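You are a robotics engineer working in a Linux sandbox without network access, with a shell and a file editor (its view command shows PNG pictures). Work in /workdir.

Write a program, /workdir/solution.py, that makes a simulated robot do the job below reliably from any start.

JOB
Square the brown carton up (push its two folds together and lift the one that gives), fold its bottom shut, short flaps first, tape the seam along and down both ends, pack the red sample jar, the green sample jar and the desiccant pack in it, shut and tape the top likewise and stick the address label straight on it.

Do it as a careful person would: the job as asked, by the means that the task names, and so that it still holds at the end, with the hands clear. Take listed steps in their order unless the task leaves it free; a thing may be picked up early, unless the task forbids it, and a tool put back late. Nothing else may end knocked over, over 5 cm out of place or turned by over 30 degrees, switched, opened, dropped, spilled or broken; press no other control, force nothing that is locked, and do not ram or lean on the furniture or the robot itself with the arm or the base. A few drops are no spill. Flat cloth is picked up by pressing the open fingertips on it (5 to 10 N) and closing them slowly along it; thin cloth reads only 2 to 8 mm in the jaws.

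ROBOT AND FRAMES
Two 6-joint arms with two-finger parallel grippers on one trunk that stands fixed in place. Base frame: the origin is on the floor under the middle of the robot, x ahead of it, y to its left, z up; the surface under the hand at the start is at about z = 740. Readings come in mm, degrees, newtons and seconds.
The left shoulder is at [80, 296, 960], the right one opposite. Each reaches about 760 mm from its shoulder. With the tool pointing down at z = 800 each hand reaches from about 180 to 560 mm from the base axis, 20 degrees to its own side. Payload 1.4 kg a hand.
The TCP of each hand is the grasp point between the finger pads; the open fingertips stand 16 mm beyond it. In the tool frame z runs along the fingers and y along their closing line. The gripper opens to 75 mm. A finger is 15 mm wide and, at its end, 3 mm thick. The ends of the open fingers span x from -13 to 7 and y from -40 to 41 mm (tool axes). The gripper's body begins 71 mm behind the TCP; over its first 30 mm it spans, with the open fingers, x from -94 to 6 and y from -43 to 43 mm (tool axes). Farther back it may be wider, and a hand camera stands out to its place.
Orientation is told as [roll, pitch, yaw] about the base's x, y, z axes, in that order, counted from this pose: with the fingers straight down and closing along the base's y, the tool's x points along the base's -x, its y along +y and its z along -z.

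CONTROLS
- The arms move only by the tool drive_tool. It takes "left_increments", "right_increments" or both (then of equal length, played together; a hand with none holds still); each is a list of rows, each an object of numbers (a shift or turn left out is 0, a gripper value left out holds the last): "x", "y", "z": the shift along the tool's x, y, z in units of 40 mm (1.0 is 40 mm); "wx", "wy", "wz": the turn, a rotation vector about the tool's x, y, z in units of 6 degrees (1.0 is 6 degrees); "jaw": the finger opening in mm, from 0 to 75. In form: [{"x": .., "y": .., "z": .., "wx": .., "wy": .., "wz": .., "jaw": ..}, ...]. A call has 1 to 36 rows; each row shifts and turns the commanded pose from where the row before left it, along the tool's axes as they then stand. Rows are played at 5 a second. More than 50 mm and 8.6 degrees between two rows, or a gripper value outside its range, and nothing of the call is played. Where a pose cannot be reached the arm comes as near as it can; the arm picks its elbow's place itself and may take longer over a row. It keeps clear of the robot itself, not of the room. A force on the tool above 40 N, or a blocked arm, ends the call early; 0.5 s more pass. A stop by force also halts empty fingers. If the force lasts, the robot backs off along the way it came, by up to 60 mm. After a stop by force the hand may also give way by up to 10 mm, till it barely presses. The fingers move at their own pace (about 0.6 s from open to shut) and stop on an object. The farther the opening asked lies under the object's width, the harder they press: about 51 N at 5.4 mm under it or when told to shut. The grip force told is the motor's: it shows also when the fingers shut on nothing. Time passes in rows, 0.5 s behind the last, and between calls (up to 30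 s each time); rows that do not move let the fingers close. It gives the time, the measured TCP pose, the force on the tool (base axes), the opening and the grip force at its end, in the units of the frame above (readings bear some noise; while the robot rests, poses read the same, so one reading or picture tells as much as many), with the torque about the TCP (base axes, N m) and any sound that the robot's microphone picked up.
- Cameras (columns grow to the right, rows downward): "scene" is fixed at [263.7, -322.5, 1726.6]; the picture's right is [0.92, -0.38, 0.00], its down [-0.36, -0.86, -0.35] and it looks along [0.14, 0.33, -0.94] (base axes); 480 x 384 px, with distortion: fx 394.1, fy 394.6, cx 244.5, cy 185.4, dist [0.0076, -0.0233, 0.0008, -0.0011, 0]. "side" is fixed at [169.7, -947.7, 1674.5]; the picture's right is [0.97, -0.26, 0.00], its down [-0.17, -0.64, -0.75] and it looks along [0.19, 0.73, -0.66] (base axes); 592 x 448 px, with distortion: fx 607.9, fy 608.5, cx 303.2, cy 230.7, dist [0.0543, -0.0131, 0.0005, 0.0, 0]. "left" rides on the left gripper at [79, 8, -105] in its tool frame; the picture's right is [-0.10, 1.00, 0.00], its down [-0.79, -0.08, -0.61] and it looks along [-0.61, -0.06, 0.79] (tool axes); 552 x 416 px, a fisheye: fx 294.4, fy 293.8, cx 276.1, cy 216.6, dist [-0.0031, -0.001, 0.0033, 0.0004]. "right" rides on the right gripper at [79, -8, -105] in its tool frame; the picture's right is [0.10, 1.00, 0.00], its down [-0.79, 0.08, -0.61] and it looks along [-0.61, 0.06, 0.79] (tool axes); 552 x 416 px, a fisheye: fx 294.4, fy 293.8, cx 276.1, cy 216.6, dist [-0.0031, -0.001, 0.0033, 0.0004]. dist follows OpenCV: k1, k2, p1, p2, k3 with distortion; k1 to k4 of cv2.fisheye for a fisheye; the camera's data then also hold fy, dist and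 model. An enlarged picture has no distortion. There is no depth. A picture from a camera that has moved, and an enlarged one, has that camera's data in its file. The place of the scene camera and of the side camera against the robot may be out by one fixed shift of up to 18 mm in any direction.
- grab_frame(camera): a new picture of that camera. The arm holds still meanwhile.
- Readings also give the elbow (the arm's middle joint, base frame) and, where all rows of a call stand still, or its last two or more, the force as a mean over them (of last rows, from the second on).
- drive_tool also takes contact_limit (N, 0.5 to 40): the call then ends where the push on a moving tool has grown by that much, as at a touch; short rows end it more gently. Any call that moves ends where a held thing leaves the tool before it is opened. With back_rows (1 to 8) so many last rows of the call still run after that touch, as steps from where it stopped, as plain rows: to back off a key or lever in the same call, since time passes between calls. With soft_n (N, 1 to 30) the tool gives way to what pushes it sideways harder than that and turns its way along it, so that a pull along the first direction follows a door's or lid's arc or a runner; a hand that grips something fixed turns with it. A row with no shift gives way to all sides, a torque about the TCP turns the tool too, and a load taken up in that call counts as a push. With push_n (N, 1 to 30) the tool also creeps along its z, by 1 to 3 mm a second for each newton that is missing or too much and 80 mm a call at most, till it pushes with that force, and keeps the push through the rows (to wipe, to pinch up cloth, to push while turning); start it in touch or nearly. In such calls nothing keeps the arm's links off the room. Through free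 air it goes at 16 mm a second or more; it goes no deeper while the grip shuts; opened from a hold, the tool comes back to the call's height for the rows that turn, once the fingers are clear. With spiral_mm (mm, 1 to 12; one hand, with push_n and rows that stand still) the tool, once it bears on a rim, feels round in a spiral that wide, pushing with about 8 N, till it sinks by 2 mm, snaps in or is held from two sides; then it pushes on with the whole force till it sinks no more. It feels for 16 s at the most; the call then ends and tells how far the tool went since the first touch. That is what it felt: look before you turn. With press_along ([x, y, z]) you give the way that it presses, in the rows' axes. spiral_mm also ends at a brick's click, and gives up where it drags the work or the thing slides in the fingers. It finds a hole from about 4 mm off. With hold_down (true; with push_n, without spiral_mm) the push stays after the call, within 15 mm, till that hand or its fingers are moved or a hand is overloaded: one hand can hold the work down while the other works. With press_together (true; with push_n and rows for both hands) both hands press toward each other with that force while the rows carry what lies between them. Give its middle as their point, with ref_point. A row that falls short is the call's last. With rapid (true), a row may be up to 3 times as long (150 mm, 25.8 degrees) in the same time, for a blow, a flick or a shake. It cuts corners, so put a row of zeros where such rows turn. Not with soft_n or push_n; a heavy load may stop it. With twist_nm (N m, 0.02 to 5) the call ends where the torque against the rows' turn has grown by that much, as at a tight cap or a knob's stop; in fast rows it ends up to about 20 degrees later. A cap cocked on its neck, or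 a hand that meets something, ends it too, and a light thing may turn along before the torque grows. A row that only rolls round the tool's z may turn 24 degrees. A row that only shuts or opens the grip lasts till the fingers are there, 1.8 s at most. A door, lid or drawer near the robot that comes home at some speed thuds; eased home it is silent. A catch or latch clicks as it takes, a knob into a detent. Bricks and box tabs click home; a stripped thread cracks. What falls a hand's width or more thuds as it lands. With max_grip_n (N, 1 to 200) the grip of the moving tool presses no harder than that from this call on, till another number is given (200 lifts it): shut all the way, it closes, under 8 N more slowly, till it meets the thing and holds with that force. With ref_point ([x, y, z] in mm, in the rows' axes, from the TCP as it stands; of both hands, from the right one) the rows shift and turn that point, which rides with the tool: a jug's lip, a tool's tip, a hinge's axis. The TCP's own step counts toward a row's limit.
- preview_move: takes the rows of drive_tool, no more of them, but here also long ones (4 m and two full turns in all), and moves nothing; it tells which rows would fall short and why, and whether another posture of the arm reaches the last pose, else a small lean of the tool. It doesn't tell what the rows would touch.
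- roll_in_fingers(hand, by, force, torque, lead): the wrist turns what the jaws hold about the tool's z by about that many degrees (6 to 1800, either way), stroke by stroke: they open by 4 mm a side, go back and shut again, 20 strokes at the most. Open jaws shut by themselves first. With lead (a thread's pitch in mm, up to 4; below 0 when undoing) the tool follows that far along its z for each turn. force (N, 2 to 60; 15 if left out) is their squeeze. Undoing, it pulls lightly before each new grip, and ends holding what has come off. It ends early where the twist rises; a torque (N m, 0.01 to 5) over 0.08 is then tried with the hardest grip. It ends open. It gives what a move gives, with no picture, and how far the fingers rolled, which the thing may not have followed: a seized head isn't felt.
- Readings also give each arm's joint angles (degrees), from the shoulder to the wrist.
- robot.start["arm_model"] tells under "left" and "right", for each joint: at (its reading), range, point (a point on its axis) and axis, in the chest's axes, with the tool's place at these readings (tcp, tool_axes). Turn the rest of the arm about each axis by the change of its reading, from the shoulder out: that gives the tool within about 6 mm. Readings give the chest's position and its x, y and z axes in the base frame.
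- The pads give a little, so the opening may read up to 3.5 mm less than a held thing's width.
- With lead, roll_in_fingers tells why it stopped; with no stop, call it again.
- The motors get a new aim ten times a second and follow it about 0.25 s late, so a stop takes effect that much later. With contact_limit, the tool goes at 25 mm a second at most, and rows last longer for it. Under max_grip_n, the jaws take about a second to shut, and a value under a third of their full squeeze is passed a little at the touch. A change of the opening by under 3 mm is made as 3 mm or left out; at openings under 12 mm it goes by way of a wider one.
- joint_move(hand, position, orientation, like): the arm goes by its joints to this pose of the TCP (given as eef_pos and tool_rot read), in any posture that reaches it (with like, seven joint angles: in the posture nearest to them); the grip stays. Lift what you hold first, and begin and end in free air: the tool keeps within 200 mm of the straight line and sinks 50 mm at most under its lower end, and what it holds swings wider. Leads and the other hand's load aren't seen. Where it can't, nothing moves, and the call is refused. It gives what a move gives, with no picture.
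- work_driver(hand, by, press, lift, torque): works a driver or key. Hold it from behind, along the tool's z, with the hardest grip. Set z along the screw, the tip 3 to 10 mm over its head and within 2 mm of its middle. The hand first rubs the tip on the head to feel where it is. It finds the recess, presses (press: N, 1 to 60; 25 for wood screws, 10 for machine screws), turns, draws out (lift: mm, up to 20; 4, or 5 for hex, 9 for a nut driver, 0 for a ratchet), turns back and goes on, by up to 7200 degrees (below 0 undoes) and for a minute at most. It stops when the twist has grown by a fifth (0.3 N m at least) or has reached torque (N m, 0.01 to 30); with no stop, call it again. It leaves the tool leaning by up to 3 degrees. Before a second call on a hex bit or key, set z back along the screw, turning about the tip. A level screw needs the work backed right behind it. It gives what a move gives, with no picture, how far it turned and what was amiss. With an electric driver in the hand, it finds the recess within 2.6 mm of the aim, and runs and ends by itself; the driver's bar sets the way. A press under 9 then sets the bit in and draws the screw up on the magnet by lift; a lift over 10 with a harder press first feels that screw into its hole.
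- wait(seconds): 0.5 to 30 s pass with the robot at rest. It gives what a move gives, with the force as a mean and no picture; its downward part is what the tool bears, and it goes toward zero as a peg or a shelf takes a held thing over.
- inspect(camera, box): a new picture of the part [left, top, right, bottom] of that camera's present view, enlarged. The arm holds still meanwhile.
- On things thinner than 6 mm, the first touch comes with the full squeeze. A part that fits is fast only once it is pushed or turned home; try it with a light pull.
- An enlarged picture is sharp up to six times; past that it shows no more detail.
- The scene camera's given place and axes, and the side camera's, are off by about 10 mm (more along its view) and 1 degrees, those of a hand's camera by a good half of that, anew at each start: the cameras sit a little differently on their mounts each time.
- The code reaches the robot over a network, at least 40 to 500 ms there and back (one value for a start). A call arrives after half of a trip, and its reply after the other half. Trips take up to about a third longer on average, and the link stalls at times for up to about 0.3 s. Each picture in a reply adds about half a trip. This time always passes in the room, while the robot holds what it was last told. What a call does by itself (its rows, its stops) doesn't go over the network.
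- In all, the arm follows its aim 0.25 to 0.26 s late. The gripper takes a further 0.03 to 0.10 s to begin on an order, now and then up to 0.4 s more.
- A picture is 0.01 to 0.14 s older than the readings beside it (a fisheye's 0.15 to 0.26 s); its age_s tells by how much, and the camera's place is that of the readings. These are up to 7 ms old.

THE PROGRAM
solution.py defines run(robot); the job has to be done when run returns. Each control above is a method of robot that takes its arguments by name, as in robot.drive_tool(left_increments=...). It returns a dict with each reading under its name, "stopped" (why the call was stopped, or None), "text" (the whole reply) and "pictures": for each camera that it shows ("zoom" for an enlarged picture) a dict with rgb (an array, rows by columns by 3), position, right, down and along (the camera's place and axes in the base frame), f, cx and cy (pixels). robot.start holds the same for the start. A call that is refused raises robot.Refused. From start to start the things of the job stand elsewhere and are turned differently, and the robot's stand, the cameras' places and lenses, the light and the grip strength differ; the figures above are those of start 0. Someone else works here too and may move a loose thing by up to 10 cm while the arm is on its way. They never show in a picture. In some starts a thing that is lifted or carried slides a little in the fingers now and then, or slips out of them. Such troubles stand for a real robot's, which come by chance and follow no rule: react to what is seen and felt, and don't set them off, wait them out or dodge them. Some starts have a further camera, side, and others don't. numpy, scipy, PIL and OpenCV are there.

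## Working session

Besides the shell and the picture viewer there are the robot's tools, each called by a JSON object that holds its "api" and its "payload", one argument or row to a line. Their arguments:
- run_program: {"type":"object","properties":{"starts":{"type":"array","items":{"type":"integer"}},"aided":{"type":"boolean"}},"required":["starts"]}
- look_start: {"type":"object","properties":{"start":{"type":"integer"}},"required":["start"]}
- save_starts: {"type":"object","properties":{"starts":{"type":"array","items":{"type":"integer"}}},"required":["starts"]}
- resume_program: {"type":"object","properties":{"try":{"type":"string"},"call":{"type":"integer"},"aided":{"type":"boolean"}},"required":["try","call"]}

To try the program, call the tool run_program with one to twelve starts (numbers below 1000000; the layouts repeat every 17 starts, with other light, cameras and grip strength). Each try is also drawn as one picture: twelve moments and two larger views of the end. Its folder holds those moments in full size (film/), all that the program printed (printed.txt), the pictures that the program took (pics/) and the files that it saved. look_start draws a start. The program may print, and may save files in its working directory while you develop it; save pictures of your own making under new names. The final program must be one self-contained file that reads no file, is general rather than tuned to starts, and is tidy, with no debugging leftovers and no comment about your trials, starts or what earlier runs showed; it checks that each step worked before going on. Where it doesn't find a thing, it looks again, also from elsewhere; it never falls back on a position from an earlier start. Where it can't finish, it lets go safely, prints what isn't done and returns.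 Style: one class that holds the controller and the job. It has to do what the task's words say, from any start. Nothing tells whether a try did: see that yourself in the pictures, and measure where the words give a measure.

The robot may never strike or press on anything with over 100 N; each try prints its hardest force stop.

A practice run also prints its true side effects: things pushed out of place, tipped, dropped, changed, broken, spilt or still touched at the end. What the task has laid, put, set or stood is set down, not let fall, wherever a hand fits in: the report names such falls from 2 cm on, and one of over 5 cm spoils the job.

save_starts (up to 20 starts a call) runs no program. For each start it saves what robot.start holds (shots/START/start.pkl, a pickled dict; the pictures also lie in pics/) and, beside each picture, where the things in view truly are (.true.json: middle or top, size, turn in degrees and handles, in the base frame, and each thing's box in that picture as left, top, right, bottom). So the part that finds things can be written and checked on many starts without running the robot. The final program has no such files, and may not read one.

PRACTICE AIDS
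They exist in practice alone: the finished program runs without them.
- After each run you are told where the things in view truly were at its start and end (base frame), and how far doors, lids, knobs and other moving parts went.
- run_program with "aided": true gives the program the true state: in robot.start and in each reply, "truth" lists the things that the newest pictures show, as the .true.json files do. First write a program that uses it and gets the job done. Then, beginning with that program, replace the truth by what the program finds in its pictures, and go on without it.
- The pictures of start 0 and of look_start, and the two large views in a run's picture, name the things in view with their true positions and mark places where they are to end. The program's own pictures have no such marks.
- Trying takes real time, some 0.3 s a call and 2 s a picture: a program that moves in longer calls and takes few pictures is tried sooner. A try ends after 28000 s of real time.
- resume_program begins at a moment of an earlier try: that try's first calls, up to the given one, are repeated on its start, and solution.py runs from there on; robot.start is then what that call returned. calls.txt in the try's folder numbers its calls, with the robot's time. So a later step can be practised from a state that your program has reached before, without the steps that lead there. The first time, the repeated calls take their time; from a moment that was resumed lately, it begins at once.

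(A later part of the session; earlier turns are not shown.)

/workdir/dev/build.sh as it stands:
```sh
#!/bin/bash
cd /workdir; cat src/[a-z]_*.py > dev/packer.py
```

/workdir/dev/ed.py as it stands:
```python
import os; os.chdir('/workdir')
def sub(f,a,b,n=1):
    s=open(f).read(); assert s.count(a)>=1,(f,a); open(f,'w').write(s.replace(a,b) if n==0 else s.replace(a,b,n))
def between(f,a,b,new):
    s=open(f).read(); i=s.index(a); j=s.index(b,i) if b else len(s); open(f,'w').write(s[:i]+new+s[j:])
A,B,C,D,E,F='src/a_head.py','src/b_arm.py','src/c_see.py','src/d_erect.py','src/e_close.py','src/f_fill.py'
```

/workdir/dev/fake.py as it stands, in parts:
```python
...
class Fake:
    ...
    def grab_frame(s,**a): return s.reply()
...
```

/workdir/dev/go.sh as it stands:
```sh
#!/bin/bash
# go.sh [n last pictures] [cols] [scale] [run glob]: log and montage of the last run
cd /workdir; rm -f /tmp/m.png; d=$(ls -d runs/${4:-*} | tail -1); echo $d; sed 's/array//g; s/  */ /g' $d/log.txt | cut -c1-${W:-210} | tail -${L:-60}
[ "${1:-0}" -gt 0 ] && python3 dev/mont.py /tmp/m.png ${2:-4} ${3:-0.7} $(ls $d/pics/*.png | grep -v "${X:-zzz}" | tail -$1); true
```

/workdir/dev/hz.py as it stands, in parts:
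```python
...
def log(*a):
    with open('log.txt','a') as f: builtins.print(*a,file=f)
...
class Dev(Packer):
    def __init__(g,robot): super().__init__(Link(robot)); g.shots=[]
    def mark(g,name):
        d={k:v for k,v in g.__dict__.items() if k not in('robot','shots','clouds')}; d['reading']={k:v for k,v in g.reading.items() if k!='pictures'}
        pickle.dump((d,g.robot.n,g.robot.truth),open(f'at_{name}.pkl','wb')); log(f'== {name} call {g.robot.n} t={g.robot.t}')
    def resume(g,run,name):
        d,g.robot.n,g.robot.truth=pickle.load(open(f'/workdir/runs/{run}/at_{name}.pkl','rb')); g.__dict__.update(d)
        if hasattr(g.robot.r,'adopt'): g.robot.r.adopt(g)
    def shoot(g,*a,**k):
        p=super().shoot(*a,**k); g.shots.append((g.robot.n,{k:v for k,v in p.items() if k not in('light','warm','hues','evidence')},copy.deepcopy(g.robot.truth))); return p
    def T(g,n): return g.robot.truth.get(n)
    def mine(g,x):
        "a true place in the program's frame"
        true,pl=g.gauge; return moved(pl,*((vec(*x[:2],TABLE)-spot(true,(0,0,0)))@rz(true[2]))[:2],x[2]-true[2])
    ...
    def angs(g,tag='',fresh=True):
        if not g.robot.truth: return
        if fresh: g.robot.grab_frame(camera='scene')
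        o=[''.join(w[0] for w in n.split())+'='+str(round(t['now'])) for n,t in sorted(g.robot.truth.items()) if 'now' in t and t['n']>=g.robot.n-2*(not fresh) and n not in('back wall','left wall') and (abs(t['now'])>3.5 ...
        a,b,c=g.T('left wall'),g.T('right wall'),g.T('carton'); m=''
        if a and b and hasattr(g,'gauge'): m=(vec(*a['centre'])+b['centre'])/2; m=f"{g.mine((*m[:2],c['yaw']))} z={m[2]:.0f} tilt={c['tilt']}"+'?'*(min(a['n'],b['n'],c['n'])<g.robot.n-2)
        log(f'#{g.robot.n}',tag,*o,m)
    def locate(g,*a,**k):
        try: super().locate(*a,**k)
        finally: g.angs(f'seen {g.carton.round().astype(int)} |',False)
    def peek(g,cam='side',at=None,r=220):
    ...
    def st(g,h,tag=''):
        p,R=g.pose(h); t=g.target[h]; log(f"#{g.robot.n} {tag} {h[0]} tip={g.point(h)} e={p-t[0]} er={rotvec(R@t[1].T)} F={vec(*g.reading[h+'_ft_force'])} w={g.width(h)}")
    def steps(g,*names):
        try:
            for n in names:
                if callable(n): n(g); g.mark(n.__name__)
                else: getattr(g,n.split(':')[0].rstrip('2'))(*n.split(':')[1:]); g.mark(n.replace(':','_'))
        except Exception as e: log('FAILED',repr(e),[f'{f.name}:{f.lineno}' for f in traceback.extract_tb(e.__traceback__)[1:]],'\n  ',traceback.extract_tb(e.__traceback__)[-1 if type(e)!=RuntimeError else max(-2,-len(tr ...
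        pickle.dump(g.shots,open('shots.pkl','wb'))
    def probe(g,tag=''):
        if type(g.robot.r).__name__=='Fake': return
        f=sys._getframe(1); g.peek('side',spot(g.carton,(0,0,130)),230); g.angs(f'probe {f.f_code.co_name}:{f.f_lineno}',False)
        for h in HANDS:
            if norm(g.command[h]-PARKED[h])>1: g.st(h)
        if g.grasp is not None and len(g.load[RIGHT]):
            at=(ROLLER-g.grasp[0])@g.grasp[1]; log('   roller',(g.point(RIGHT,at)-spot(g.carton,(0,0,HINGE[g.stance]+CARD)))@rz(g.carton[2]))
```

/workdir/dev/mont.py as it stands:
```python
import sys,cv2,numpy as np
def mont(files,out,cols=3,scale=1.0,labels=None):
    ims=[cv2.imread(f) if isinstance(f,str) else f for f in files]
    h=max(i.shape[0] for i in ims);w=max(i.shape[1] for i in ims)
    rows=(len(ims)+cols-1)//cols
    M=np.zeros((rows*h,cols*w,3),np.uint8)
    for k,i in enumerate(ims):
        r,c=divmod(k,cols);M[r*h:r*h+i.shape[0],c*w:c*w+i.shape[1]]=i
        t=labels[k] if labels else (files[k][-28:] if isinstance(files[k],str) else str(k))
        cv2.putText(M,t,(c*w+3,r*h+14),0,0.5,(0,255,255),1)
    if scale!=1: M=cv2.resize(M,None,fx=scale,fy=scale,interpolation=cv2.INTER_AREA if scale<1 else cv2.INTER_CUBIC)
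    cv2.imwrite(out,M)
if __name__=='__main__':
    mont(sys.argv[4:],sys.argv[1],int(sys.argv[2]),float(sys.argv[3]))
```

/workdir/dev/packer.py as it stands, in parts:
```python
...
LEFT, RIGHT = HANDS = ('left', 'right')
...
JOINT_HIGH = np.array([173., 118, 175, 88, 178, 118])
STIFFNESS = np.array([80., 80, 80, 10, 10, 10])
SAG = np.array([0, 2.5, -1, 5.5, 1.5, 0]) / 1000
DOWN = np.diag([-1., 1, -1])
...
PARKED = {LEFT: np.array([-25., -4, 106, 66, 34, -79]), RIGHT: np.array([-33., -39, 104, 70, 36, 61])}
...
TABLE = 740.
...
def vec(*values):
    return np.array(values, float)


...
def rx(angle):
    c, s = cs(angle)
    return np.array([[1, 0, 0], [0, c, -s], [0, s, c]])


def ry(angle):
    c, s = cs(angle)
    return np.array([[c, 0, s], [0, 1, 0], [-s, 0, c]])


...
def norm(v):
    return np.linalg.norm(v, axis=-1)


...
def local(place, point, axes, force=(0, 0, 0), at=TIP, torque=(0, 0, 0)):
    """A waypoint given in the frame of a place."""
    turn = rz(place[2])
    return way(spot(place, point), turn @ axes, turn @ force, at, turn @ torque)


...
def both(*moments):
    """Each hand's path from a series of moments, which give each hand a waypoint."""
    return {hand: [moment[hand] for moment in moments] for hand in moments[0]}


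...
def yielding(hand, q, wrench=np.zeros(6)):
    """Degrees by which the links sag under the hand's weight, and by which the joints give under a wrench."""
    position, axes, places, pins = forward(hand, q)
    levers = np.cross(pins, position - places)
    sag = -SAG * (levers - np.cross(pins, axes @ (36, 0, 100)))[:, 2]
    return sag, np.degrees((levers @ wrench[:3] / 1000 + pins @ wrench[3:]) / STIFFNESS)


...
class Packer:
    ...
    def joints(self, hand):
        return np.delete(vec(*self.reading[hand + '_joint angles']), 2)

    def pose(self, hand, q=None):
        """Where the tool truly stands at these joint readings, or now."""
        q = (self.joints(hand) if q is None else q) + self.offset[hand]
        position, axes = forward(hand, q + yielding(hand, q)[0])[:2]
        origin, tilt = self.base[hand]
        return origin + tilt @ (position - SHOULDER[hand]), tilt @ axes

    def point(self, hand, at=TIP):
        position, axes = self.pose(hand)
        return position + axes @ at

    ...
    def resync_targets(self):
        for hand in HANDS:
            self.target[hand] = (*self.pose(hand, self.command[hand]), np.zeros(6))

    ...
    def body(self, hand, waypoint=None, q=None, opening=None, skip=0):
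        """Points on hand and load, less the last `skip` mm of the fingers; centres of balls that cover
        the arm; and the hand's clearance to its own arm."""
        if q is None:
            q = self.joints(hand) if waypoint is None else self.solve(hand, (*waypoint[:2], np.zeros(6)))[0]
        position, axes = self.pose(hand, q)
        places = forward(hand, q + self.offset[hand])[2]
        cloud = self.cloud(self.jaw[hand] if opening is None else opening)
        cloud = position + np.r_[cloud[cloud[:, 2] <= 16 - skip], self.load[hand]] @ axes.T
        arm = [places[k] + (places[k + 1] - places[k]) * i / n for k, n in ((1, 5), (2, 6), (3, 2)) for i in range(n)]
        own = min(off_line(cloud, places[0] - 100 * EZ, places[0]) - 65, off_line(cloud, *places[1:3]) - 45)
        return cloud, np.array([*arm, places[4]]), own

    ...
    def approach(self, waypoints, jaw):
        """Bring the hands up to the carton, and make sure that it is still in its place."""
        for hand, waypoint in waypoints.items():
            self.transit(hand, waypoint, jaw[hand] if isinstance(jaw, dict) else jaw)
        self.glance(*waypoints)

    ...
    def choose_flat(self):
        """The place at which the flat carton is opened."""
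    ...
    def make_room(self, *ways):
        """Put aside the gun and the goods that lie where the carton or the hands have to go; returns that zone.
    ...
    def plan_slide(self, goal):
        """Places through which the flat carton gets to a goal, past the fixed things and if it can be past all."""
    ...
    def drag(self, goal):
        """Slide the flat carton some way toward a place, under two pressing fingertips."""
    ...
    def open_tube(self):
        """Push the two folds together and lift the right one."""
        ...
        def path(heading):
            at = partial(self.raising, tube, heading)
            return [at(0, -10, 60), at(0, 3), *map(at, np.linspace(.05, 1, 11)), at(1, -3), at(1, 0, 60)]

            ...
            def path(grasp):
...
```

```bash
cd /workdir; python3 - <<'E'
import sys; sys.path.insert(0,'dev')
from ed import *
sub('dev/hz.py',"    def probe(g","""    loud=False
    def move(g,paths,**k):
        try: super().move(paths,**k)
        finally:
            if g.loud:
                f=sys._getframe(1); g.angs(f'{f.f_code.co_name}:{f.f_lineno}',g.loud>1) if g.loud>1 else 0
                for h in paths: g.st(h,f'{f.f_code.co_name}:{f.f_lineno}')
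    def probe(g""")
sub('dev/hz.py',"if k not in('robot','shots','clouds')","if k not in('robot','shots','clouds','loud')")
E
cat > solution.py <<'E'
import sys; sys.path.insert(0,'/workdir/dev')
from hz import *
def run(robot):
    g=Dev(robot); g.resume('048_start0','survey')
    def a(g):
        g.locate(); fl=g.choose_flat(); pl=g.plan_slide(fl); log(pl); g.make_room(*pl); g.drag(pl[1]); g.locate()
    def b(g):
        g.loud=2; g.open_tube(); g.locate()
    g.steps(a,b)
E
```

```text
(no output)
```

{"api": "resume_program", "payload": {
  "try": "048_start0",
  "call": 41,
  "aided": true
}}

```text
start 0: the program crashed; ended at 82 s after 0 calls; force stops 0; side effects: none; picture: runs/049_start0/film.png
truly, at the start (base frame, mm): brown carton middle [412.0, -70.0, 742.0], turned -90.0 degrees; red sample jar middle [300.0, 237.0, 760.0], turned 121.0 degrees; brown carton inside top [367.0, -70.0, 823.0], turned -90.0 degrees; green sample jar middle [424.0, 189.0, 760.0], turned -6.0 degrees; desiccant pack middle [430.0, 304.0, 752.0], turned -174.0 degrees; address label middle [527.0, 190.0, 815.0], turned -90.0 degrees; brown carton left bottom flap middle [325.0, -35.0, 748.0], turned to 0.0 degrees (shut 90.0, open 0.0); brown carton front bottom flap middle [321.0, -70.0, 742.0], turned to 0.0 degrees (shut 90.0, open 0.0); brown carton left wall middle [412.0, -35.0, 748.0], turned to 2.0 degrees (shut 90.0, open 0.0); brown carton back bottom flap middle [321.0, -230.0, 751.0], turned to 0.0 degrees (shut 90.0, open 0.0); brown carton right bottom flap middle [324.0, -265.0, 745.0], turned to -0.0 degrees (shut 90.0, open 0.0); brown carton back wall middle [412.0, -230.0, 751.0], turned to 178.0 degrees (shut 90.0, open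 0.0); brown carton left top flap middle [499.0, -35.0, 748.0], turned to 0.0 degrees (shut 90.0, open 0.0); brown carton front top flap middle [503.0, -70.0, 742.0], turned to 0.0 degrees (shut 90.0, open 0.0); brown carton right wall middle [412.0, -265.0, 745.0], turned to 2.0 degrees (shut 90.0, open 0.0); brown carton back top flap middle [503.0, -230.0, 751.0], turned to 0.0 degrees (shut 90.0, open 0.0)
truly, at the end (base frame, mm): brown carton middle [412.0, -70.0, 742.0], turned -90.0 degrees; red sample jar middle [300.0, 237.0, 760.0], turned 121.0 degrees; brown carton inside top [367.0, -70.0, 823.0], turned -90.0 degrees; green sample jar middle [424.0, 189.0, 760.0], turned -6.0 degrees; desiccant pack middle [430.0, 304.0, 752.0], turned -174.0 degrees; address label middle [527.0, 190.0, 815.0], turned -90.0 degrees; blue tape gun middle [436.0, -486.0, 769.0], turned 10.0 degrees; brown carton right wall middle [412.0, -265.0, 745.0], turned to 2.0 degrees (shut 90.0, open 0.0); label feeder middle [553.0, 190.0, 777.0], turned -90.0 degrees; brown carton right top flap middle [499.0, -265.0, 745.0], turned to -0.0 degrees (shut 90.0, open 0.0); brown carton right bottom flap middle [324.0, -265.0, 745.0], turned to -0.0 degrees (shut 90.0, open 0.0); brown carton back wall middle [412.0, -230.0, 751.0], turned to 178.0 degrees (shut 90.0, open 0.0); brown carton back top flap middle [503.0, -230.0, 751.0], turned to 0.0 degrees (shut 90.0, open 0.0); brown carton back bottom flap middle [321.0, -230.0, 751.0], turned to 0.0 degrees (shut 90.0, open 0.0)
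truly, parts that move: brown carton left bottom flap turns from 90 (shut) to 0 (open) degrees: 0 at the start, 0 to 0 on the way, 0 at the end; brown carton front bottom flap turns from 90 (shut) to 0 (open) degrees: 0 at the start, 0 to 0 on the way, 0 at the end; brown carton left wall turns from 90 (shut) to 0 (open) degrees: 2 at the start, 2 to 2 on the way, 2 at the end; brown carton back bottom flap turns from 90 (shut) to 0 (open) degrees: 0 at the start, 0 to 0 on the way, 0 at the end; brown carton right bottom flap turns from 90 (shut) to 0 (open) degrees: -0 at the start, -0 to -0 on the way, -0 at the end; brown carton back wall turns from 90 (shut) to 0 (open) degrees: 178 at the start, 178 to 178 on the way, 178 at the end; brown carton left top flap turns from 90 (shut) to 0 (open) degrees: 0 at the start, 0 to 0 on the way, 0 at the end; brown carton front top flap turns from 90 (shut) to 0 (open) degrees: 0 at the start, 0 to 0 on the way, 0 at the end
Traceback (most recent call last):
  File "solution.py", line 4, in run
    g=Dev(robot); g.resume('048_start0','survey')
                  ~~~~~~~~^^^^^^^^^^^^^^^^^^^^^^^
  File "/workdir/dev/hz.py", line 28, in resume
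    if hasattr(g.robot.r,'adopt'): g.robot.r.adopt(g)
                                   ~~~~~~~~~~~~~~~^^^
TypeError: Robot.__getattr__.<locals>.call() takes 0 positional arguments but 1 was given
```

```bash
cd /workdir; sed -i "s/if hasattr(g.robot.r,'adopt'):/if type(g.robot.r).__name__=='Fake':/" dev/hz.py
```

```text
(no output)
```

{"api": "resume_program", "payload": {
  "try": "048_start0",
  "call": 41,
  "aided": true
}}

```text
start 0: the program ran to its end; ended at 106 s after 11 calls; force stops 0; side effects: none; picture: runs/050_start0/film.png
truly, at the start (base frame, mm): brown carton middle [412.0, -70.0, 742.0], turned -90.0 degrees; red sample jar middle [300.0, 237.0, 760.0], turned 121.0 degrees; brown carton inside top [367.0, -70.0, 823.0], turned -90.0 degrees; green sample jar middle [424.0, 189.0, 760.0], turned -6.0 degrees; desiccant pack middle [430.0, 304.0, 752.0], turned -174.0 degrees; address label middle [527.0, 190.0, 815.0], turned -90.0 degrees; brown carton left bottom flap middle [325.0, -35.0, 748.0], turned to 0.0 degrees (shut 90.0, open 0.0); brown carton front bottom flap middle [321.0, -70.0, 742.0], turned to 0.0 degrees (shut 90.0, open 0.0); brown carton left wall middle [412.0, -35.0, 748.0], turned to 2.0 degrees (shut 90.0, open 0.0); brown carton back bottom flap middle [321.0, -230.0, 751.0], turned to 0.0 degrees (shut 90.0, open 0.0); brown carton right bottom flap middle [324.0, -265.0, 745.0], turned to -0.0 degrees (shut 90.0, open 0.0); brown carton back wall middle [412.0, -230.0, 751.0], turned to 178.0 degrees (shut 90.0, open 0.0); brown carton left top flap middle [499.0, -35.0, 748.0], turned to 0.0 degrees (shut 90.0, open 0.0); brown carton front top flap middle [503.0, -70.0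, 742.0], turned to 0.0 degrees (shut 90.0, open 0.0); brown carton right wall middle [412.0, -265.0, 745.0], turned to 2.0 degrees (shut 90.0, open 0.0); brown carton back top flap middle [503.0, -230.0, 751.0], turned to 0.0 degrees (shut 90.0, open 0.0)
truly, at the end (base frame, mm): brown carton middle [412.0, -70.0, 742.0], turned -90.0 degrees; red sample jar middle [300.0, 237.0, 760.0], turned 121.0 degrees; brown carton inside top [367.0, -70.0, 823.0], turned -90.0 degrees; green sample jar middle [424.0, 189.0, 760.0], turned -6.0 degrees; desiccant pack middle [430.0, 304.0, 752.0], turned -174.0 degrees; address label middle [527.0, 190.0, 815.0], turned -90.0 degrees; blue tape gun middle [446.0, -574.0, 769.0], turned 28.0 degrees; label feeder middle [553.0, 190.0, 777.0], turned -90.0 degrees; brown carton right wall middle [412.0, -265.0, 745.0], turned to 2.0 degrees (shut 90.0, open 0.0); brown carton right bottom flap middle [324.0, -265.0, 745.0], turned to -0.0 degrees (shut 90.0, open 0.0); brown carton right top flap middle [499.0, -265.0, 745.0], turned to -0.0 degrees (shut 90.0, open 0.0); brown carton back wall middle [412.0, -230.0, 751.0], turned to 178.0 degrees (shut 90.0, open 0.0); brown carton back bottom flap middle [321.0, -230.0, 751.0], turned to 0.0 degrees (shut 90.0, open 0.0); brown carton back top flap middle [503.0, -230.0, 751.0], turned to 0.0 degrees (shut 90.0, open 0.0)
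truly, parts that move: brown carton left bottom flap turns from 90 (shut) to 0 (open) degrees: 0 at the start, 0 to 0 on the way, 0 at the end; brown carton front bottom flap turns from 90 (shut) to 0 (open) degrees: 0 at the start, 0 to 0 on the way, 0 at the end; brown carton left wall turns from 90 (shut) to 0 (open) degrees: 2 at the start, 2 to 2 on the way, 2 at the end; brown carton back bottom flap turns from 90 (shut) to 0 (open) degrees: 0 at the start, 0 to 0 on the way, 0 at the end; brown carton right bottom flap turns from 90 (shut) to 0 (open) degrees: -0 at the start, -0 to -0 on the way, -0 at the end; brown carton back wall turns from 90 (shut) to 0 (open) degrees: 178 at the start, 178 to 178 on the way, 178 at the end; brown carton left top flap turns from 90 (shut) to 0 (open) degrees: 0 at the start, 0 to 0 on the way, 0 at the end; brown carton front top flap turns from 90 (shut) to 0 (open) degrees: 0 at the start, 0 to 0 on the way, 0 at the end
```

```bash
cd /workdir; bash dev/go.sh
```

```text
runs/050_start0
#45 seen [ 405 -153 0 1 -8 7 32 2] | [ 404.6 -153.4 -90.4] z=746 tilt=0?
[([ 404.8, -153.4, -0.2]), ([ 445., -215., 0.])]
#52 STOP stopped in row 15 (right hand): the held thing left the tool; the commanded pose is now the measured one
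FAILED RuntimeError('stopped in row 15 (right hand): the held thing left the tool; the commanded pose is now the measured one') ['a:6', 'make_room:1022', 'ready_gun:1322', 'shift_gun:1304', 'move:63', 'move:382
 self.drive(**arguments)
== failed call 52 t=106.3
```

```bash
cd /workdir; python3 - <<'E'
import sys; sys.path.insert(0,'dev')
from ed import *
sub('dev/hz.py',"def mark(g,name):","def mark(g,name,quiet=False):")
sub('dev/hz.py',"; log(f'== {name} call {g.robot.n} t={g.robot.t}')","; quiet or log(f'== {name} call {g.robot.n} t={g.robot.t}')")
sub('dev/hz.py',"finally: g.angs(f'seen {g.carton.round().astype(int)} |',False)","finally: g.angs(f'seen {g.carton.round().astype(int)} |',False); g.mark(str(g.robot.n),True)")
sub('dev/hz.py',"    def shoot(g,*a,**k):","""    def parked(g,n):
        g.command=dict(PARKED); g.resync_targets(); g.robot.n=n; g.reading=g.robot.start
    def shoot(g,*a,**k):""")
E
cat > solution.py <<'E'
import sys; sys.path.insert(0,'/workdir/dev')
from hz import *
def run(robot):
    g=Dev(robot); g.resume('048_start0','198' if 0 else 'failed'); g.parked(68); g.carton[:]=(446,-212,-2,2,0,0,0,0); g.rival=None
    def b(g):
        g.locate(); g.loud=2; g.open_tube(); g.locate()
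    g.steps(b)
E
```

```text
(no output)
```

{"api": "resume_program", "payload": {
  "try": "048_start0",
  "call": 68,
  "aided": true
}}

```text
start 0: the program ran to its end; ended at 167 s after 24 calls; force stops 0; side effects: none; picture: runs/051_start0/film.png
truly, at the start (base frame, mm): brown carton middle [412.0, -70.0, 742.0], turned -90.0 degrees; red sample jar middle [300.0, 237.0, 760.0], turned 121.0 degrees; brown carton inside top [367.0, -70.0, 823.0], turned -90.0 degrees; green sample jar middle [424.0, 189.0, 760.0], turned -6.0 degrees; desiccant pack middle [430.0, 304.0, 752.0], turned -174.0 degrees; address label middle [527.0, 190.0, 815.0], turned -90.0 degrees; brown carton left bottom flap middle [325.0, -35.0, 748.0], turned to 0.0 degrees (shut 90.0, open 0.0); brown carton front bottom flap middle [321.0, -70.0, 742.0], turned to 0.0 degrees (shut 90.0, open 0.0); brown carton left wall middle [412.0, -35.0, 748.0], turned to 2.0 degrees (shut 90.0, open 0.0); brown carton back bottom flap middle [321.0, -230.0, 751.0], turned to 0.0 degrees (shut 90.0, open 0.0); brown carton right bottom flap middle [324.0, -265.0, 745.0], turned to -0.0 degrees (shut 90.0, open 0.0); brown carton back wall middle [412.0, -230.0, 751.0], turned to 178.0 degrees (shut 90.0, open 0.0); brown carton left top flap middle [499.0, -35.0, 748.0], turned to 0.0 degrees (shut 90.0, open 0.0); brown carton front top flap middle [503.0, -70.0, 742.0], turned to 0.0 degrees (shut 90.0, open 0.0); brown carton right wall middle [412.0, -265.0, 745.0], turned to 2.0 degrees (shut 90.0, open 0.0); brown carton back top flap middle [503.0, -230.0, 751.0], turned to 0.0 degrees (shut 90.0, open 0.0)
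truly, at the end (base frame, mm): brown carton middle [461.0, -109.0, 742.0], turned -93.0 degrees; red sample jar middle [300.0, 237.0, 760.0], turned 121.0 degrees; brown carton inside top [416.0, -107.0, 824.0], turned -93.0 degrees; green sample jar middle [424.0, 189.0, 760.0], turned -6.0 degrees; desiccant pack middle [430.0, 304.0, 752.0], turned -174.0 degrees; address label middle [527.0, 190.0, 815.0], turned -90.0 degrees; label feeder middle [553.0, 190.0, 777.0], turned -90.0 degrees
truly, parts that move: brown carton left bottom flap turns from 90 (shut) to 0 (open) degrees: 0 at the start, 0 to 0.2 on the way, 0.2 at the end; brown carton front bottom flap turns from 90 (shut) to 0 (open) degrees: 0 at the start, 0 to 0.1 on the way, -0 at the end; brown carton left wall turns from 90 (shut) to 0 (open) degrees: 2 at the start, 2 to 2 on the way, 2 at the end; brown carton back bottom flap turns from 90 (shut) to 0 (open) degrees: 0 at the start, 0 to 0.3 on the way, 0.3 at the end; brown carton right bottom flap turns from 90 (shut) to 0 (open) degrees: -0 at the start, -0 to -0 on the way, 0 at the end; brown carton back wall turns from 90 (shut) to 0 (open) degrees: 178 at the start, 178 to 178 on the way, 178 at the end; brown carton left top flap turns from 90 (shut) to 0 (open) degrees: 0 at the start, 0 to 0.2 on the way, 0.2 at the end; brown carton front top flap turns from 90 (shut) to 0 (open) degrees: 0 at the start, 0 to 0.1 on the way, -0 at the end
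```

```bash
cd /workdir; bash dev/go.sh
```

```text
runs/051_start0
#71 seen [ 446 -213 -3 1 2 3 44 1] | [ 445.7 -210.7 -92.4] z=746 tilt=0
#77 open_tube:1070 [ 445.7 -212.7 -92.4] z=746 tilt=0
#77 open_tube:1070 l tip=[436.4 2.6 741.6] e=[ 0.8 -1.5 4.5] er=[-0. -0.4 -0.3] F=[0.4 0.3 1.5] w=0.0
#77 open_tube:1070 r tip=[ 418.2 -427.7 737.4] e=[ 1.3 -0.3 3.4] er=[ 0. -0.9 0. ] F=[-3.2 0.7 0.2] w=0.0
#79 open_tube:1076 [ 446.8 -207.7 -92.4] z=746 tilt=0
#79 open_tube:1076 l tip=[430.3 -13. 741.4] e=[-4.3 0.9 -0.1] er=[-0.3 0.7 -0.5] F=[-3.8 4.4 4.4] w=0.0
#79 open_tube:1076 r tip=[ 418.8 -403.9 738.2] e=[ 1.3 5.2 -1.2] er=[1.5 0. 0. ] F=[ 2.6 -2.3 -0.4] w=0.0
#81 open_tube:1077 [ 446.8 -207.7 -92.4] z=746 tilt=0
#81 open_tube:1077 l tip=[429.1 -17. 743.1] e=[-5.4 -2.8 1.5] er=[-0.9 0.6 -1. ] F=[-3.4 15.8 1.5] w=0.0
#81 open_tube:1077 r tip=[ 416.9 -398.2 739.1] e=[-0.3 10.6 -4.2] er=[2.4 0.6 0.1] F=[ 2.1 -14. -2.3] w=0.0
#83 open_tube:1078 [ 445.8 -207.7 -92.4] z=752 tilt=2
#83 open_tube:1078 l tip=[428.8 -17.8 743.3] e=[-5.7 -3.7 1.7] er=[-0.9 0.6 -1.1] F=[-0.2 16.9 2.6] w=0.0
#83 open_tube:1078 r tip=[ 415.7 -397.5 750.6] e=[-1.7 11.2 -4.8] er=[2.5 0.5 0.1] F=[ 2.3 -16.8 -1.4] w=0.0
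#85 open_tube:1081 [ 443.8 -204.2 -93.4] z=779 tilt=10
#85 open_tube:1081 l tip=[430.4 -14.6 741.4] e=[-4.2 -0.6 -0.1] er=[-0.3 0.5 -0.7] F=[-1.1 8.4 4. ] w=0.0
#85 open_tube:1081 r tip=[ 413.4 -393. 804.5] e=[-4.6 -6.5 -7.7] er=[-2.7 1.7 0.3] F=[ 0.7 -7.5 -0.8] w=0.0
#87 open_tube:1085 [ 449.4 -192.8 -93.4] z=746 tilt=0
#87 open_tube:1085 l tip=[437.9 20.5 806.8] e=[ 1.6 -0.7 -4.6] er=[0.2 0.3 0.2] F=[ 4.4 -2.5 -2.2] w=0.0
#87 open_tube:1085 r tip=[ 419.4 -386.2 919.7] e=[ 1.1 0.7 -2.5] er=[-0.2 0.8 -0.2] F=[ 4.4 -0.9 0.8] w=0.0
#92 seen [ 449 -192 -3 2 8 9 45 0] | [ 449.4 -192.8 -93.4] z=746 tilt=0?
== b call 92 t=165.9
```

```bash
cd /workdir; cat > solution.py <<'E'
import sys; sys.path.insert(0,'/workdir/dev')
from hz import *
def run(robot):
    g=Dev(robot); g.resume('048_start0','failed'); g.parked(68); g.carton[:]=(446,-212.5,-2.4,2,0,0,0,0); g.rival=None
    def trial(g,lr,ll,zl,zr,F):
        t=g.T('carton'); wall=g.mine((*t['centre'][:2],t['yaw']+90)); 
        def P(F,lift=0,out=0,fl=(0,0)):
            return {LEFT: local(wall,(-20,115+out,fl[0]),ry(-25)@rx(-ll)@DOWN,(0,-F,-3*(F>0)*(zl==0))),RIGHT: local(wall,(-20,-275-out+F/3,fl[1]+lift),rx(lr)@DOWN,(0,F,0))}
        if not hasattr(g,'floor'):
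            g.approach(P(0,0,20,(40,40)),0); g.move(P(0,0,20,(-3,-6)),step=6,hold=1); g.floor=vec(*[g.point(h)[2]-TABLE for h in HANDS]); log(g.floor)
        fl=g.floor+(zl,zr)
        g.move(both(P(0,0,18,fl),P(3,0,3,fl),P(F-2,2,3,fl),P(F,8,3,fl),P(F,14,3,fl),P(F,20,3,fl)),step=5,hold=1)
        g.angs(f'lr={lr} ll={ll} zl={zl} zr={zr} F={F} L={g.point(LEFT)} R={g.point(RIGHT)} d={norm(g.point(LEFT)-g.point(RIGHT)):.1f} F={g.reading["left_ft_force"][1]},{g.reading["right_ft_force"][1]}')
        g.move(both(P(F-4,3,3,fl),P(2,0,3,fl),P(0,0,18,fl+3)),step=6); g.robot.grab_frame(camera='scene')
        if g.T('left wall')['now']>2.6:
            log('  stays',g.T('left wall')['now'])
            Q=lambda y,z,F=0:local(wall,(-20,y,z),ry(-25)@rx(-ll)@DOWN,(0,0,-F))
            g.move({LEFT:[Q(135,60),Q(-40,70),Q(-40,20),Q(-40,8,8),Q(-40,8,8),Q(-40,50),Q(135,50),Q(135,4)]}); g.angs('  flat')
    def b(g):
        g.robot.grab_frame(camera='scene')
        for a in [(0,35,0,2,24),(-8,35,0,2,18),(-4,35,0,2,18),(-14,35,0,2,18),(-8,35,0,2,12),(0,35,0,6,18),(-8,50,0,2,18),(-8,20,0,2,18),(-8,35,3,2,18),(0,35,3,2,18),(15,35,0,2,18),(-8,35,0,2,24)]: trial(g,*a)
    g.steps(b)
E
```

```text
(no output)
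```

{"api": "resume_program", "payload": {
  "try": "048_start0",
  "call": 68,
  "aided": true
}}

```text
start 0: the program ran to its end; ended at 254 s after 55 calls; force stops 0; side effects: parcel left bottom is still touched; parcel label feed is still touched; picture: runs/052_start0/film.png
truly, at the start (base frame, mm): brown carton middle [412.0, -70.0, 742.0], turned -90.0 degrees; red sample jar middle [300.0, 237.0, 760.0], turned 121.0 degrees; brown carton inside top [367.0, -70.0, 823.0], turned -90.0 degrees; green sample jar middle [424.0, 189.0, 760.0], turned -6.0 degrees; desiccant pack middle [430.0, 304.0, 752.0], turned -174.0 degrees; address label middle [527.0, 190.0, 815.0], turned -90.0 degrees; brown carton left bottom flap middle [325.0, -35.0, 748.0], turned to 0.0 degrees (shut 90.0, open 0.0); brown carton front bottom flap middle [321.0, -70.0, 742.0], turned to 0.0 degrees (shut 90.0, open 0.0); brown carton left wall middle [412.0, -35.0, 748.0], turned to 2.0 degrees (shut 90.0, open 0.0); brown carton back bottom flap middle [321.0, -230.0, 751.0], turned to 0.0 degrees (shut 90.0, open 0.0); brown carton right bottom flap middle [324.0, -265.0, 745.0], turned to -0.0 degrees (shut 90.0, open 0.0); brown carton back wall middle [412.0, -230.0, 751.0], turned to 178.0 degrees (shut 90.0, open 0.0); brown carton left top flap middle [499.0, -35.0, 748.0], turned to 0.0 degrees (shut 90.0, open 0.0); brown carton front top flap middle [503.0, -70.0, 742.0], turned to 0.0 degrees (shut 90.0, open 0.0); brown carton right wall middle [412.0, -265.0, 745.0], turned to 2.0 degrees (shut 90.0, open 0.0); brown carton back top flap middle [503.0, -230.0, 751.0], turned to 0.0 degrees (shut 90.0, open 0.0)
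truly, at the end (base frame, mm): brown carton middle [496.0, 99.0, 742.0], turned -101.0 degrees; red sample jar middle [300.0, 237.0, 760.0], turned 121.0 degrees; brown carton inside top [453.0, 108.0, 823.0], turned -101.0 degrees; green sample jar middle [442.0, 252.0, 760.0], turned 15.0 degrees; desiccant pack middle [430.0, 304.0, 752.0], turned -174.0 degrees; address label middle [554.0, 267.0, 815.0], turned -103.0 degrees; brown carton left bottom flap middle [417.0, 151.0, 748.0], turned to 0.3 degrees (shut 90.0, open 0.0); brown carton left wall middle [503.0, 134.0, 748.0], turned to 2.0 degrees (shut 90.0, open 0.0); brown carton front bottom flap middle [407.0, 117.0, 742.0], turned to 0.0 degrees (shut 90.0, open 0.0); brown carton left top flap middle [589.0, 117.0, 748.0], turned to 0.3 degrees (shut 90.0, open 0.0); brown carton right wall middle [458.0, -92.0, 745.0], turned to 2.0 degrees (shut 90.0, open 0.0); brown carton front top flap middle [586.0, 82.0, 742.0], turned to 0.1 degrees (shut 90.0, open 0.0); brown carton right bottom flap middle [373.0, -75.0, 745.0], turned to 0.1 degrees (shut 90.0, open 0.0); label feeder middle [579.0, 261.0, 777.0], turned -103.0 degrees; brown carton right top flap middle [544.0, -109.0, 745.0], turned to 0.1 degrees (shut 90.0, open 0.0); brown carton back wall middle [465.0, -57.0, 751.0], turned to 178.0 degrees (shut 90.0, open 0.0)
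truly, parts that move: brown carton left bottom flap turns from 90 (shut) to 0 (open) degrees: 0 at the start, 0 to 0.3 on the way, 0.3 at the end; brown carton front bottom flap turns from 90 (shut) to 0 (open) degrees: 0 at the start, 0 to 0.4 on the way, 0 at the end; brown carton left wall turns from 90 (shut) to 0 (open) degrees: 2 at the start, 2 to 8.2 on the way, 2 at the end; brown carton back bottom flap turns from 90 (shut) to 0 (open) degrees: 0 at the start, 0 to 0.1 on the way, 0.1 at the end; brown carton right bottom flap turns from 90 (shut) to 0 (open) degrees: -0 at the start, -0 to 0.1 on the way, 0.1 at the end; brown carton back wall turns from 90 (shut) to 0 (open) degrees: 178 at the start, 171.8 to 178 on the way, 178 at the end; brown carton left top flap turns from 90 (shut) to 0 (open) degrees: 0 at the start, 0 to 0.3 on the way, 0.3 at the end; brown carton front top flap turns from 90 (shut) to 0 (open) degrees: 0 at the start, 0 to 0.3 on the way, 0.1 at the end
```

```bash
cd /workdir; bash dev/go.sh
```

```text
runs/052_start0
[ 2.1 -1.4]
#76 lr=0 ll=35 zl=0 zr=2 F=24 L=[429. -21.3 745. ] R=[ 416. -395.4 755.3] d=374.5 F=21.4,-23.2 rw=8 [ 444.7 -208.7 -92.4] z=755 tilt=0
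#80 lr=-8 ll=35 zl=0 zr=2 F=18 L=[428.5 -16.1 743.9] R=[ 417.4 -396.9 753.4] d=381.1 F=17.1,-18.8 [ 446.3 -205.7 -92.4] z=754 tilt=2
#84 lr=-4 ll=35 zl=0 zr=2 F=18 L=[430.3 -10.3 743.4] R=[ 418.9 -390. 753.4] d=380.0 F=18.8,-16.1 [ 447.3 -199.8 -92.4] z=752 tilt=2
#88 lr=-14 ll=35 zl=0 zr=2 F=18 L=[431.2 -5.1 743.7] R=[ 420.6 -386. 752.7] d=381.2 F=18.3,-18.9 [ 448.8 -194.8 -92.4] z=752 tilt=2
#92 lr=-8 ll=35 zl=0 zr=2 F=12 L=[434.6 3.3 742.5] R=[ 417.7 -380.9 751.8] d=384.7 F=13.4,-12.2 [ 448.4 -187.8 -93.4] z=752 tilt=1
#96 lr=0 ll=35 zl=0 zr=6 F=18 L=[436.8 7.9 743.1] R=[ 420.3 -369.5 757.4] d=378.0 F=18.7,-16.2 rw=6 [ 450.9 -181.3 -93.4] z=752 tilt=0
#100 lr=-8 ll=50 zl=0 zr=2 F=18 L=[441.9 19.6 747.3] R=[ 421.4 -360.1 750.7] d=380.3 F=21.3,-15.2 [ 449.5 -169.8 -93.4] z=751 tilt=1
#104 lr=-8 ll=20 zl=0 zr=2 F=18 L=[434.9 22.3 742.7] R=[ 422.5 -357. 752.2] d=379.7 F=18.0,-17.9 [ 450. -166.8 -93.4] z=752 tilt=1
#108 lr=-8 ll=35 zl=3 zr=2 F=18 L=[419.6 -44.1 793. ] R=[ 417.4 -271.1 753.1] d=230.5 F=0.3,-0.3 [460.2 -78.3 -96.4] z=746 tilt=0
#113 lr=0 ll=35 zl=3 zr=2 F=18 L=[429.4 52.4 777.8] R=[ 415.8 -237.3 754.5] d=291.0 F=0.5,-11.4 [457.9 -49.3 -97.4] z=752 tilt=2
#117 lr=15 ll=35 zl=0 zr=2 F=18 L=[425. 83.1 764. ] R=[ 395.1 -221.1 754.2] d=305.8 F=0.8,-14.7 [ 448. -37.3 -101.4] z=752 tilt=1
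#121 lr=-8 ll=35 zl=0 zr=2 F=24 L=[407.7 71. 774.1] R=[ 410.1 -165.5 756. ] d=237.2 F=0.1,-12.7 [ 469.9 19.6 -103.4] z=753 tilt=2
== b call 123 t=253.5
```

```bash
cd /workdir; python3 - <<'E'
import sys; sys.path.insert(0,'dev')
from ed import *
sub(A,"STIFFNESS = np.array([80., 80, 80, 10, 10, 10])","STIFFNESS = np.array([80., 80, 80, 10, 10, 10])\nFLEX = .125")
sub(A,"/ STIFFNESS)","/ STIFFNESS) * (1 + FLEX)")
sub(B,"        q = (self.joints(hand) if q is None else q) + self.offset[hand]\n","""        if q is None:
            q = self.joints(hand) + FLEX * (self.joints(hand) - self.command[hand])
        q = q + self.offset[hand]
""") if 0 else None
import re
s=open(A).read()
f=A if "q = (self.joints(hand) if q is None else q)" in s else B
sub(f,"        q = (self.joints(hand) if q is None else q) + self.offset[hand]\n","""        if q is None:
            q = self.joints(hand) + FLEX * (self.joints(hand) - self.command[hand])
        q = q + self.offset[hand]
""")
E
bash dev/build.sh
cat > solution.py <<'E'
import sys; sys.path.insert(0,'/workdir/dev')
from hz import *
def run(robot):
    g=Dev(robot); g.resume('048_start0','failed'); g.parked(68); g.carton[:]=(446,-212.5,-2.4,2,0,0,0,0); g.rival=None
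    def trial(g,lr,ll,zr,pr=0):
        t=g.T('carton'); wall=g.mine((*t['centre'][:2],t['yaw']+90)); 
        def P(F,lift=0,out=0,fl=(0,0)):
            return {LEFT: local(wall,(-20,115+out,fl[0]),ry(-25)@rx(-ll)@DOWN,(0,-F,-(3+F/6)*(F>0))),RIGHT: local(wall,(-20,-275-out,fl[1]+lift),ry(pr)@rx(lr)@DOWN,(0,F,0))}
        if not hasattr(g,'floor'):
            g.approach(P(0,0,20,(40,40)),0); g.move(P(0,0,20,(-3,-6)),step=6,hold=1); g.floor=vec(*[g.point(h)[2]-TABLE for h in HANDS]); log(g.floor)
        fl=g.floor+(0,zr)
        g.move(both(P(0,0,18,g.floor),P(0,0,8,g.floor),P(0,0,8,fl+(0,3)),P(2,0,3,fl+(0,3)),P(6,3,3,fl),P(12,3,3,fl)),step=5,hold=1); z0=g.point(RIGHT)[2]-TABLE-g.floor[1]
        g.move(P(12,18,3,fl),step=5); o=[]
        for F in(12,15,18,21,24,27):
            g.move(P(F,18,3,fl),step=5,hold=1); g.robot.grab_frame(camera='scene'); a=g.T('left wall')['now']; o.append(f"{F}:{a:.0f}/{g.T('carton')['tilt']}/{norm(g.point(LEFT)-g.point(RIGHT)):.0f}")
            if a>3: break
        log(f'lr={lr} ll={ll} zr={zr} pr={pr} z0={z0:.1f} L={g.point(LEFT)} R={g.point(RIGHT)}',*o)
        g.move(both(P(10,3,3,fl),P(2,0,3,fl),P(0,0,18,fl+3)),step=6); g.robot.grab_frame(camera='scene')
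        assert abs(g.T('carton')['centre'][1]+130)<45
    def b(g):
        g.robot.grab_frame(camera='scene')
        for a in [(0,35,0),(0,35,2),(0,35,4),(6,35,2),(6,35,4),(-6,35,4),(15,35,2),(0,25,4),(0,45,4),(0,35,4,-15),(0,35,6),(6,35,6),(0,35,8)]: trial(g,*a)
    g.steps(b)
E
```

```text
(no output)
```

{"api": "resume_program", "payload": {
  "try": "048_start0",
  "call": 68,
  "aided": true
}}

```text
start 0: the program ran to its end; ended at 252 s after 92 calls; force stops 0; side effects: none; picture: runs/053_start0/film.png
truly, at the start (base frame, mm): brown carton middle [412.0, -70.0, 742.0], turned -90.0 degrees; red sample jar middle [300.0, 237.0, 760.0], turned 121.0 degrees; brown carton inside top [367.0, -70.0, 823.0], turned -90.0 degrees; green sample jar middle [424.0, 189.0, 760.0], turned -6.0 degrees; desiccant pack middle [430.0, 304.0, 752.0], turned -174.0 degrees; address label middle [527.0, 190.0, 815.0], turned -90.0 degrees; brown carton left bottom flap middle [325.0, -35.0, 748.0], turned to 0.0 degrees (shut 90.0, open 0.0); brown carton front bottom flap middle [321.0, -70.0, 742.0], turned to 0.0 degrees (shut 90.0, open 0.0); brown carton left wall middle [412.0, -35.0, 748.0], turned to 2.0 degrees (shut 90.0, open 0.0); brown carton back bottom flap middle [321.0, -230.0, 751.0], turned to 0.0 degrees (shut 90.0, open 0.0); brown carton right bottom flap middle [324.0, -265.0, 745.0], turned to -0.0 degrees (shut 90.0, open 0.0); brown carton back wall middle [412.0, -230.0, 751.0], turned to 178.0 degrees (shut 90.0, open 0.0); brown carton left top flap middle [499.0, -35.0, 748.0], turned to 0.0 degrees (shut 90.0, open 0.0); brown carton front top flap middle [503.0, -70.0, 742.0], turned to 0.0 degrees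 (shut 90.0, open 0.0); brown carton right wall middle [412.0, -265.0, 745.0], turned to 2.0 degrees (shut 90.0, open 0.0); brown carton back top flap middle [503.0, -230.0, 751.0], turned to 0.0 degrees (shut 90.0, open 0.0)
truly, at the end (base frame, mm): brown carton middle [460.0, -79.0, 742.0], turned -92.0 degrees; red sample jar middle [300.0, 237.0, 760.0], turned 121.0 degrees; brown carton inside top [416.0, -78.0, 823.0], turned -92.0 degrees; green sample jar middle [424.0, 189.0, 760.0], turned -6.0 degrees; desiccant pack middle [430.0, 304.0, 752.0], turned -174.0 degrees; address label middle [527.0, 190.0, 815.0], turned -90.0 degrees; brown carton left wall middle [462.0, -44.0, 748.0], turned to 2.0 degrees (shut 90.0, open 0.0); brown carton right wall middle [453.0, -275.0, 745.0], turned to 2.0 degrees (shut 90.0, open 0.0); brown carton left bottom flap middle [374.0, -41.0, 748.0], turned to 0.0 degrees (shut 90.0, open 0.0); brown carton right bottom flap middle [366.0, -271.0, 745.0], turned to -0.0 degrees (shut 90.0, open 0.0); brown carton back wall middle [455.0, -239.0, 751.0], turned to 178.0 degrees (shut 90.0, open 0.0); brown carton front bottom flap middle [369.0, -76.0, 742.0], turned to 0.1 degrees (shut 90.0, open 0.0); brown carton left top flap middle [549.0, -48.0, 748.0], turned to 0.0 degrees (shut 90.0, open 0.0); brown carton right top flap middle [541.0, -278.0, 745.0], turned to 0.0 degrees (shut 90.0, open 0.0); brown carton back bottom flap middle [363.0, -236.0, 751.0], turned to 0.0 degrees (shut 90.0, open 0.0); brown carton front top flap middle [552.0, -83.0, 742.0], turned to 0.2 degrees (shut 90.0, open 0.0)
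truly, parts that move: brown carton left bottom flap turns from 90 (shut) to 0 (open) degrees: 0 at the start, 0 to 0 on the way, 0 at the end; brown carton front bottom flap turns from 90 (shut) to 0 (open) degrees: 0 at the start, 0 to 0.1 on the way, 0.1 at the end; brown carton left wall turns from 90 (shut) to 0 (open) degrees: 2 at the start, 2 to 8.5 on the way, 2 at the end; brown carton back bottom flap turns from 90 (shut) to 0 (open) degrees: 0 at the start, 0 to 0 on the way, 0 at the end; brown carton right bottom flap turns from 90 (shut) to 0 (open) degrees: -0 at the start, -0 to -0 on the way, -0 at the end; brown carton back wall turns from 90 (shut) to 0 (open) degrees: 178 at the start, 171.5 to 178 on the way, 178 at the end; brown carton left top flap turns from 90 (shut) to 0 (open) degrees: 0 at the start, 0 to 0 on the way, 0 at the end; brown carton front top flap turns from 90 (shut) to 0 (open) degrees: 0 at the start, 0 to 0.2 on the way, 0.2 at the end
```

```bash
cd /workdir; bash dev/go.sh
```

```text
runs/053_start0
[ 2.3 -1.3]
lr=0 ll=35 zr=0 pr=0 z0=-0.5 L=[432.9 -6.7 738.9] R=[ 416.1 -405.8 752.1] 12:2/2/397 15:2/2/398 18:7/0/400
lr=0 ll=35 zr=2 pr=0 z0=-0.6 L=[431.6 1.7 738.5] R=[ 410.5 -398. 756.4] 12:2/2/397 15:2/2/398 18:2/2/401 21:8/0/401
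lr=0 ll=35 zr=4 pr=0 z0=3.0 L=[431.6 9.4 738.7] R=[ 412.3 -390.5 755.7] 12:2/2/396 15:2/2/398 18:2/2/399 21:7/0/401
lr=6 ll=35 zr=2 pr=0 z0=2.8 L=[433.2 16.1 739. ] R=[ 413.5 -383.1 754.3] 12:2/1/396 15:2/1/396 18:2/2/399 21:6/0/400
lr=6 ll=35 zr=4 pr=0 z0=3.9 L=[435.2 22.8 738.9] R=[ 417. -376. 755.4] 12:2/1/395 15:2/2/396 18:3/1/399 21:7/0/400
lr=-6 ll=35 zr=4 pr=0 z0=0.7 L=[438.1 30.8 738.9] R=[ 418.9 -369.9 756.9] 12:2/2/397 15:2/2/400 18:2/2/401 21:8/0/402
lr=15 ll=35 zr=2 pr=0 z0=3.2 L=[438.5 38. 738.3] R=[ 416.7 -362.8 756.6] 12:2/2/395 15:2/2/396 18:2/2/397 21:2/2/399 24:2/2/400 27:2/2/402
FAILED AssertionError() ['b:22', 'trial:19'] 
 assert abs(g.T('carton')['centre'][1]+130)<45
== failed call 160 t=251.2
```

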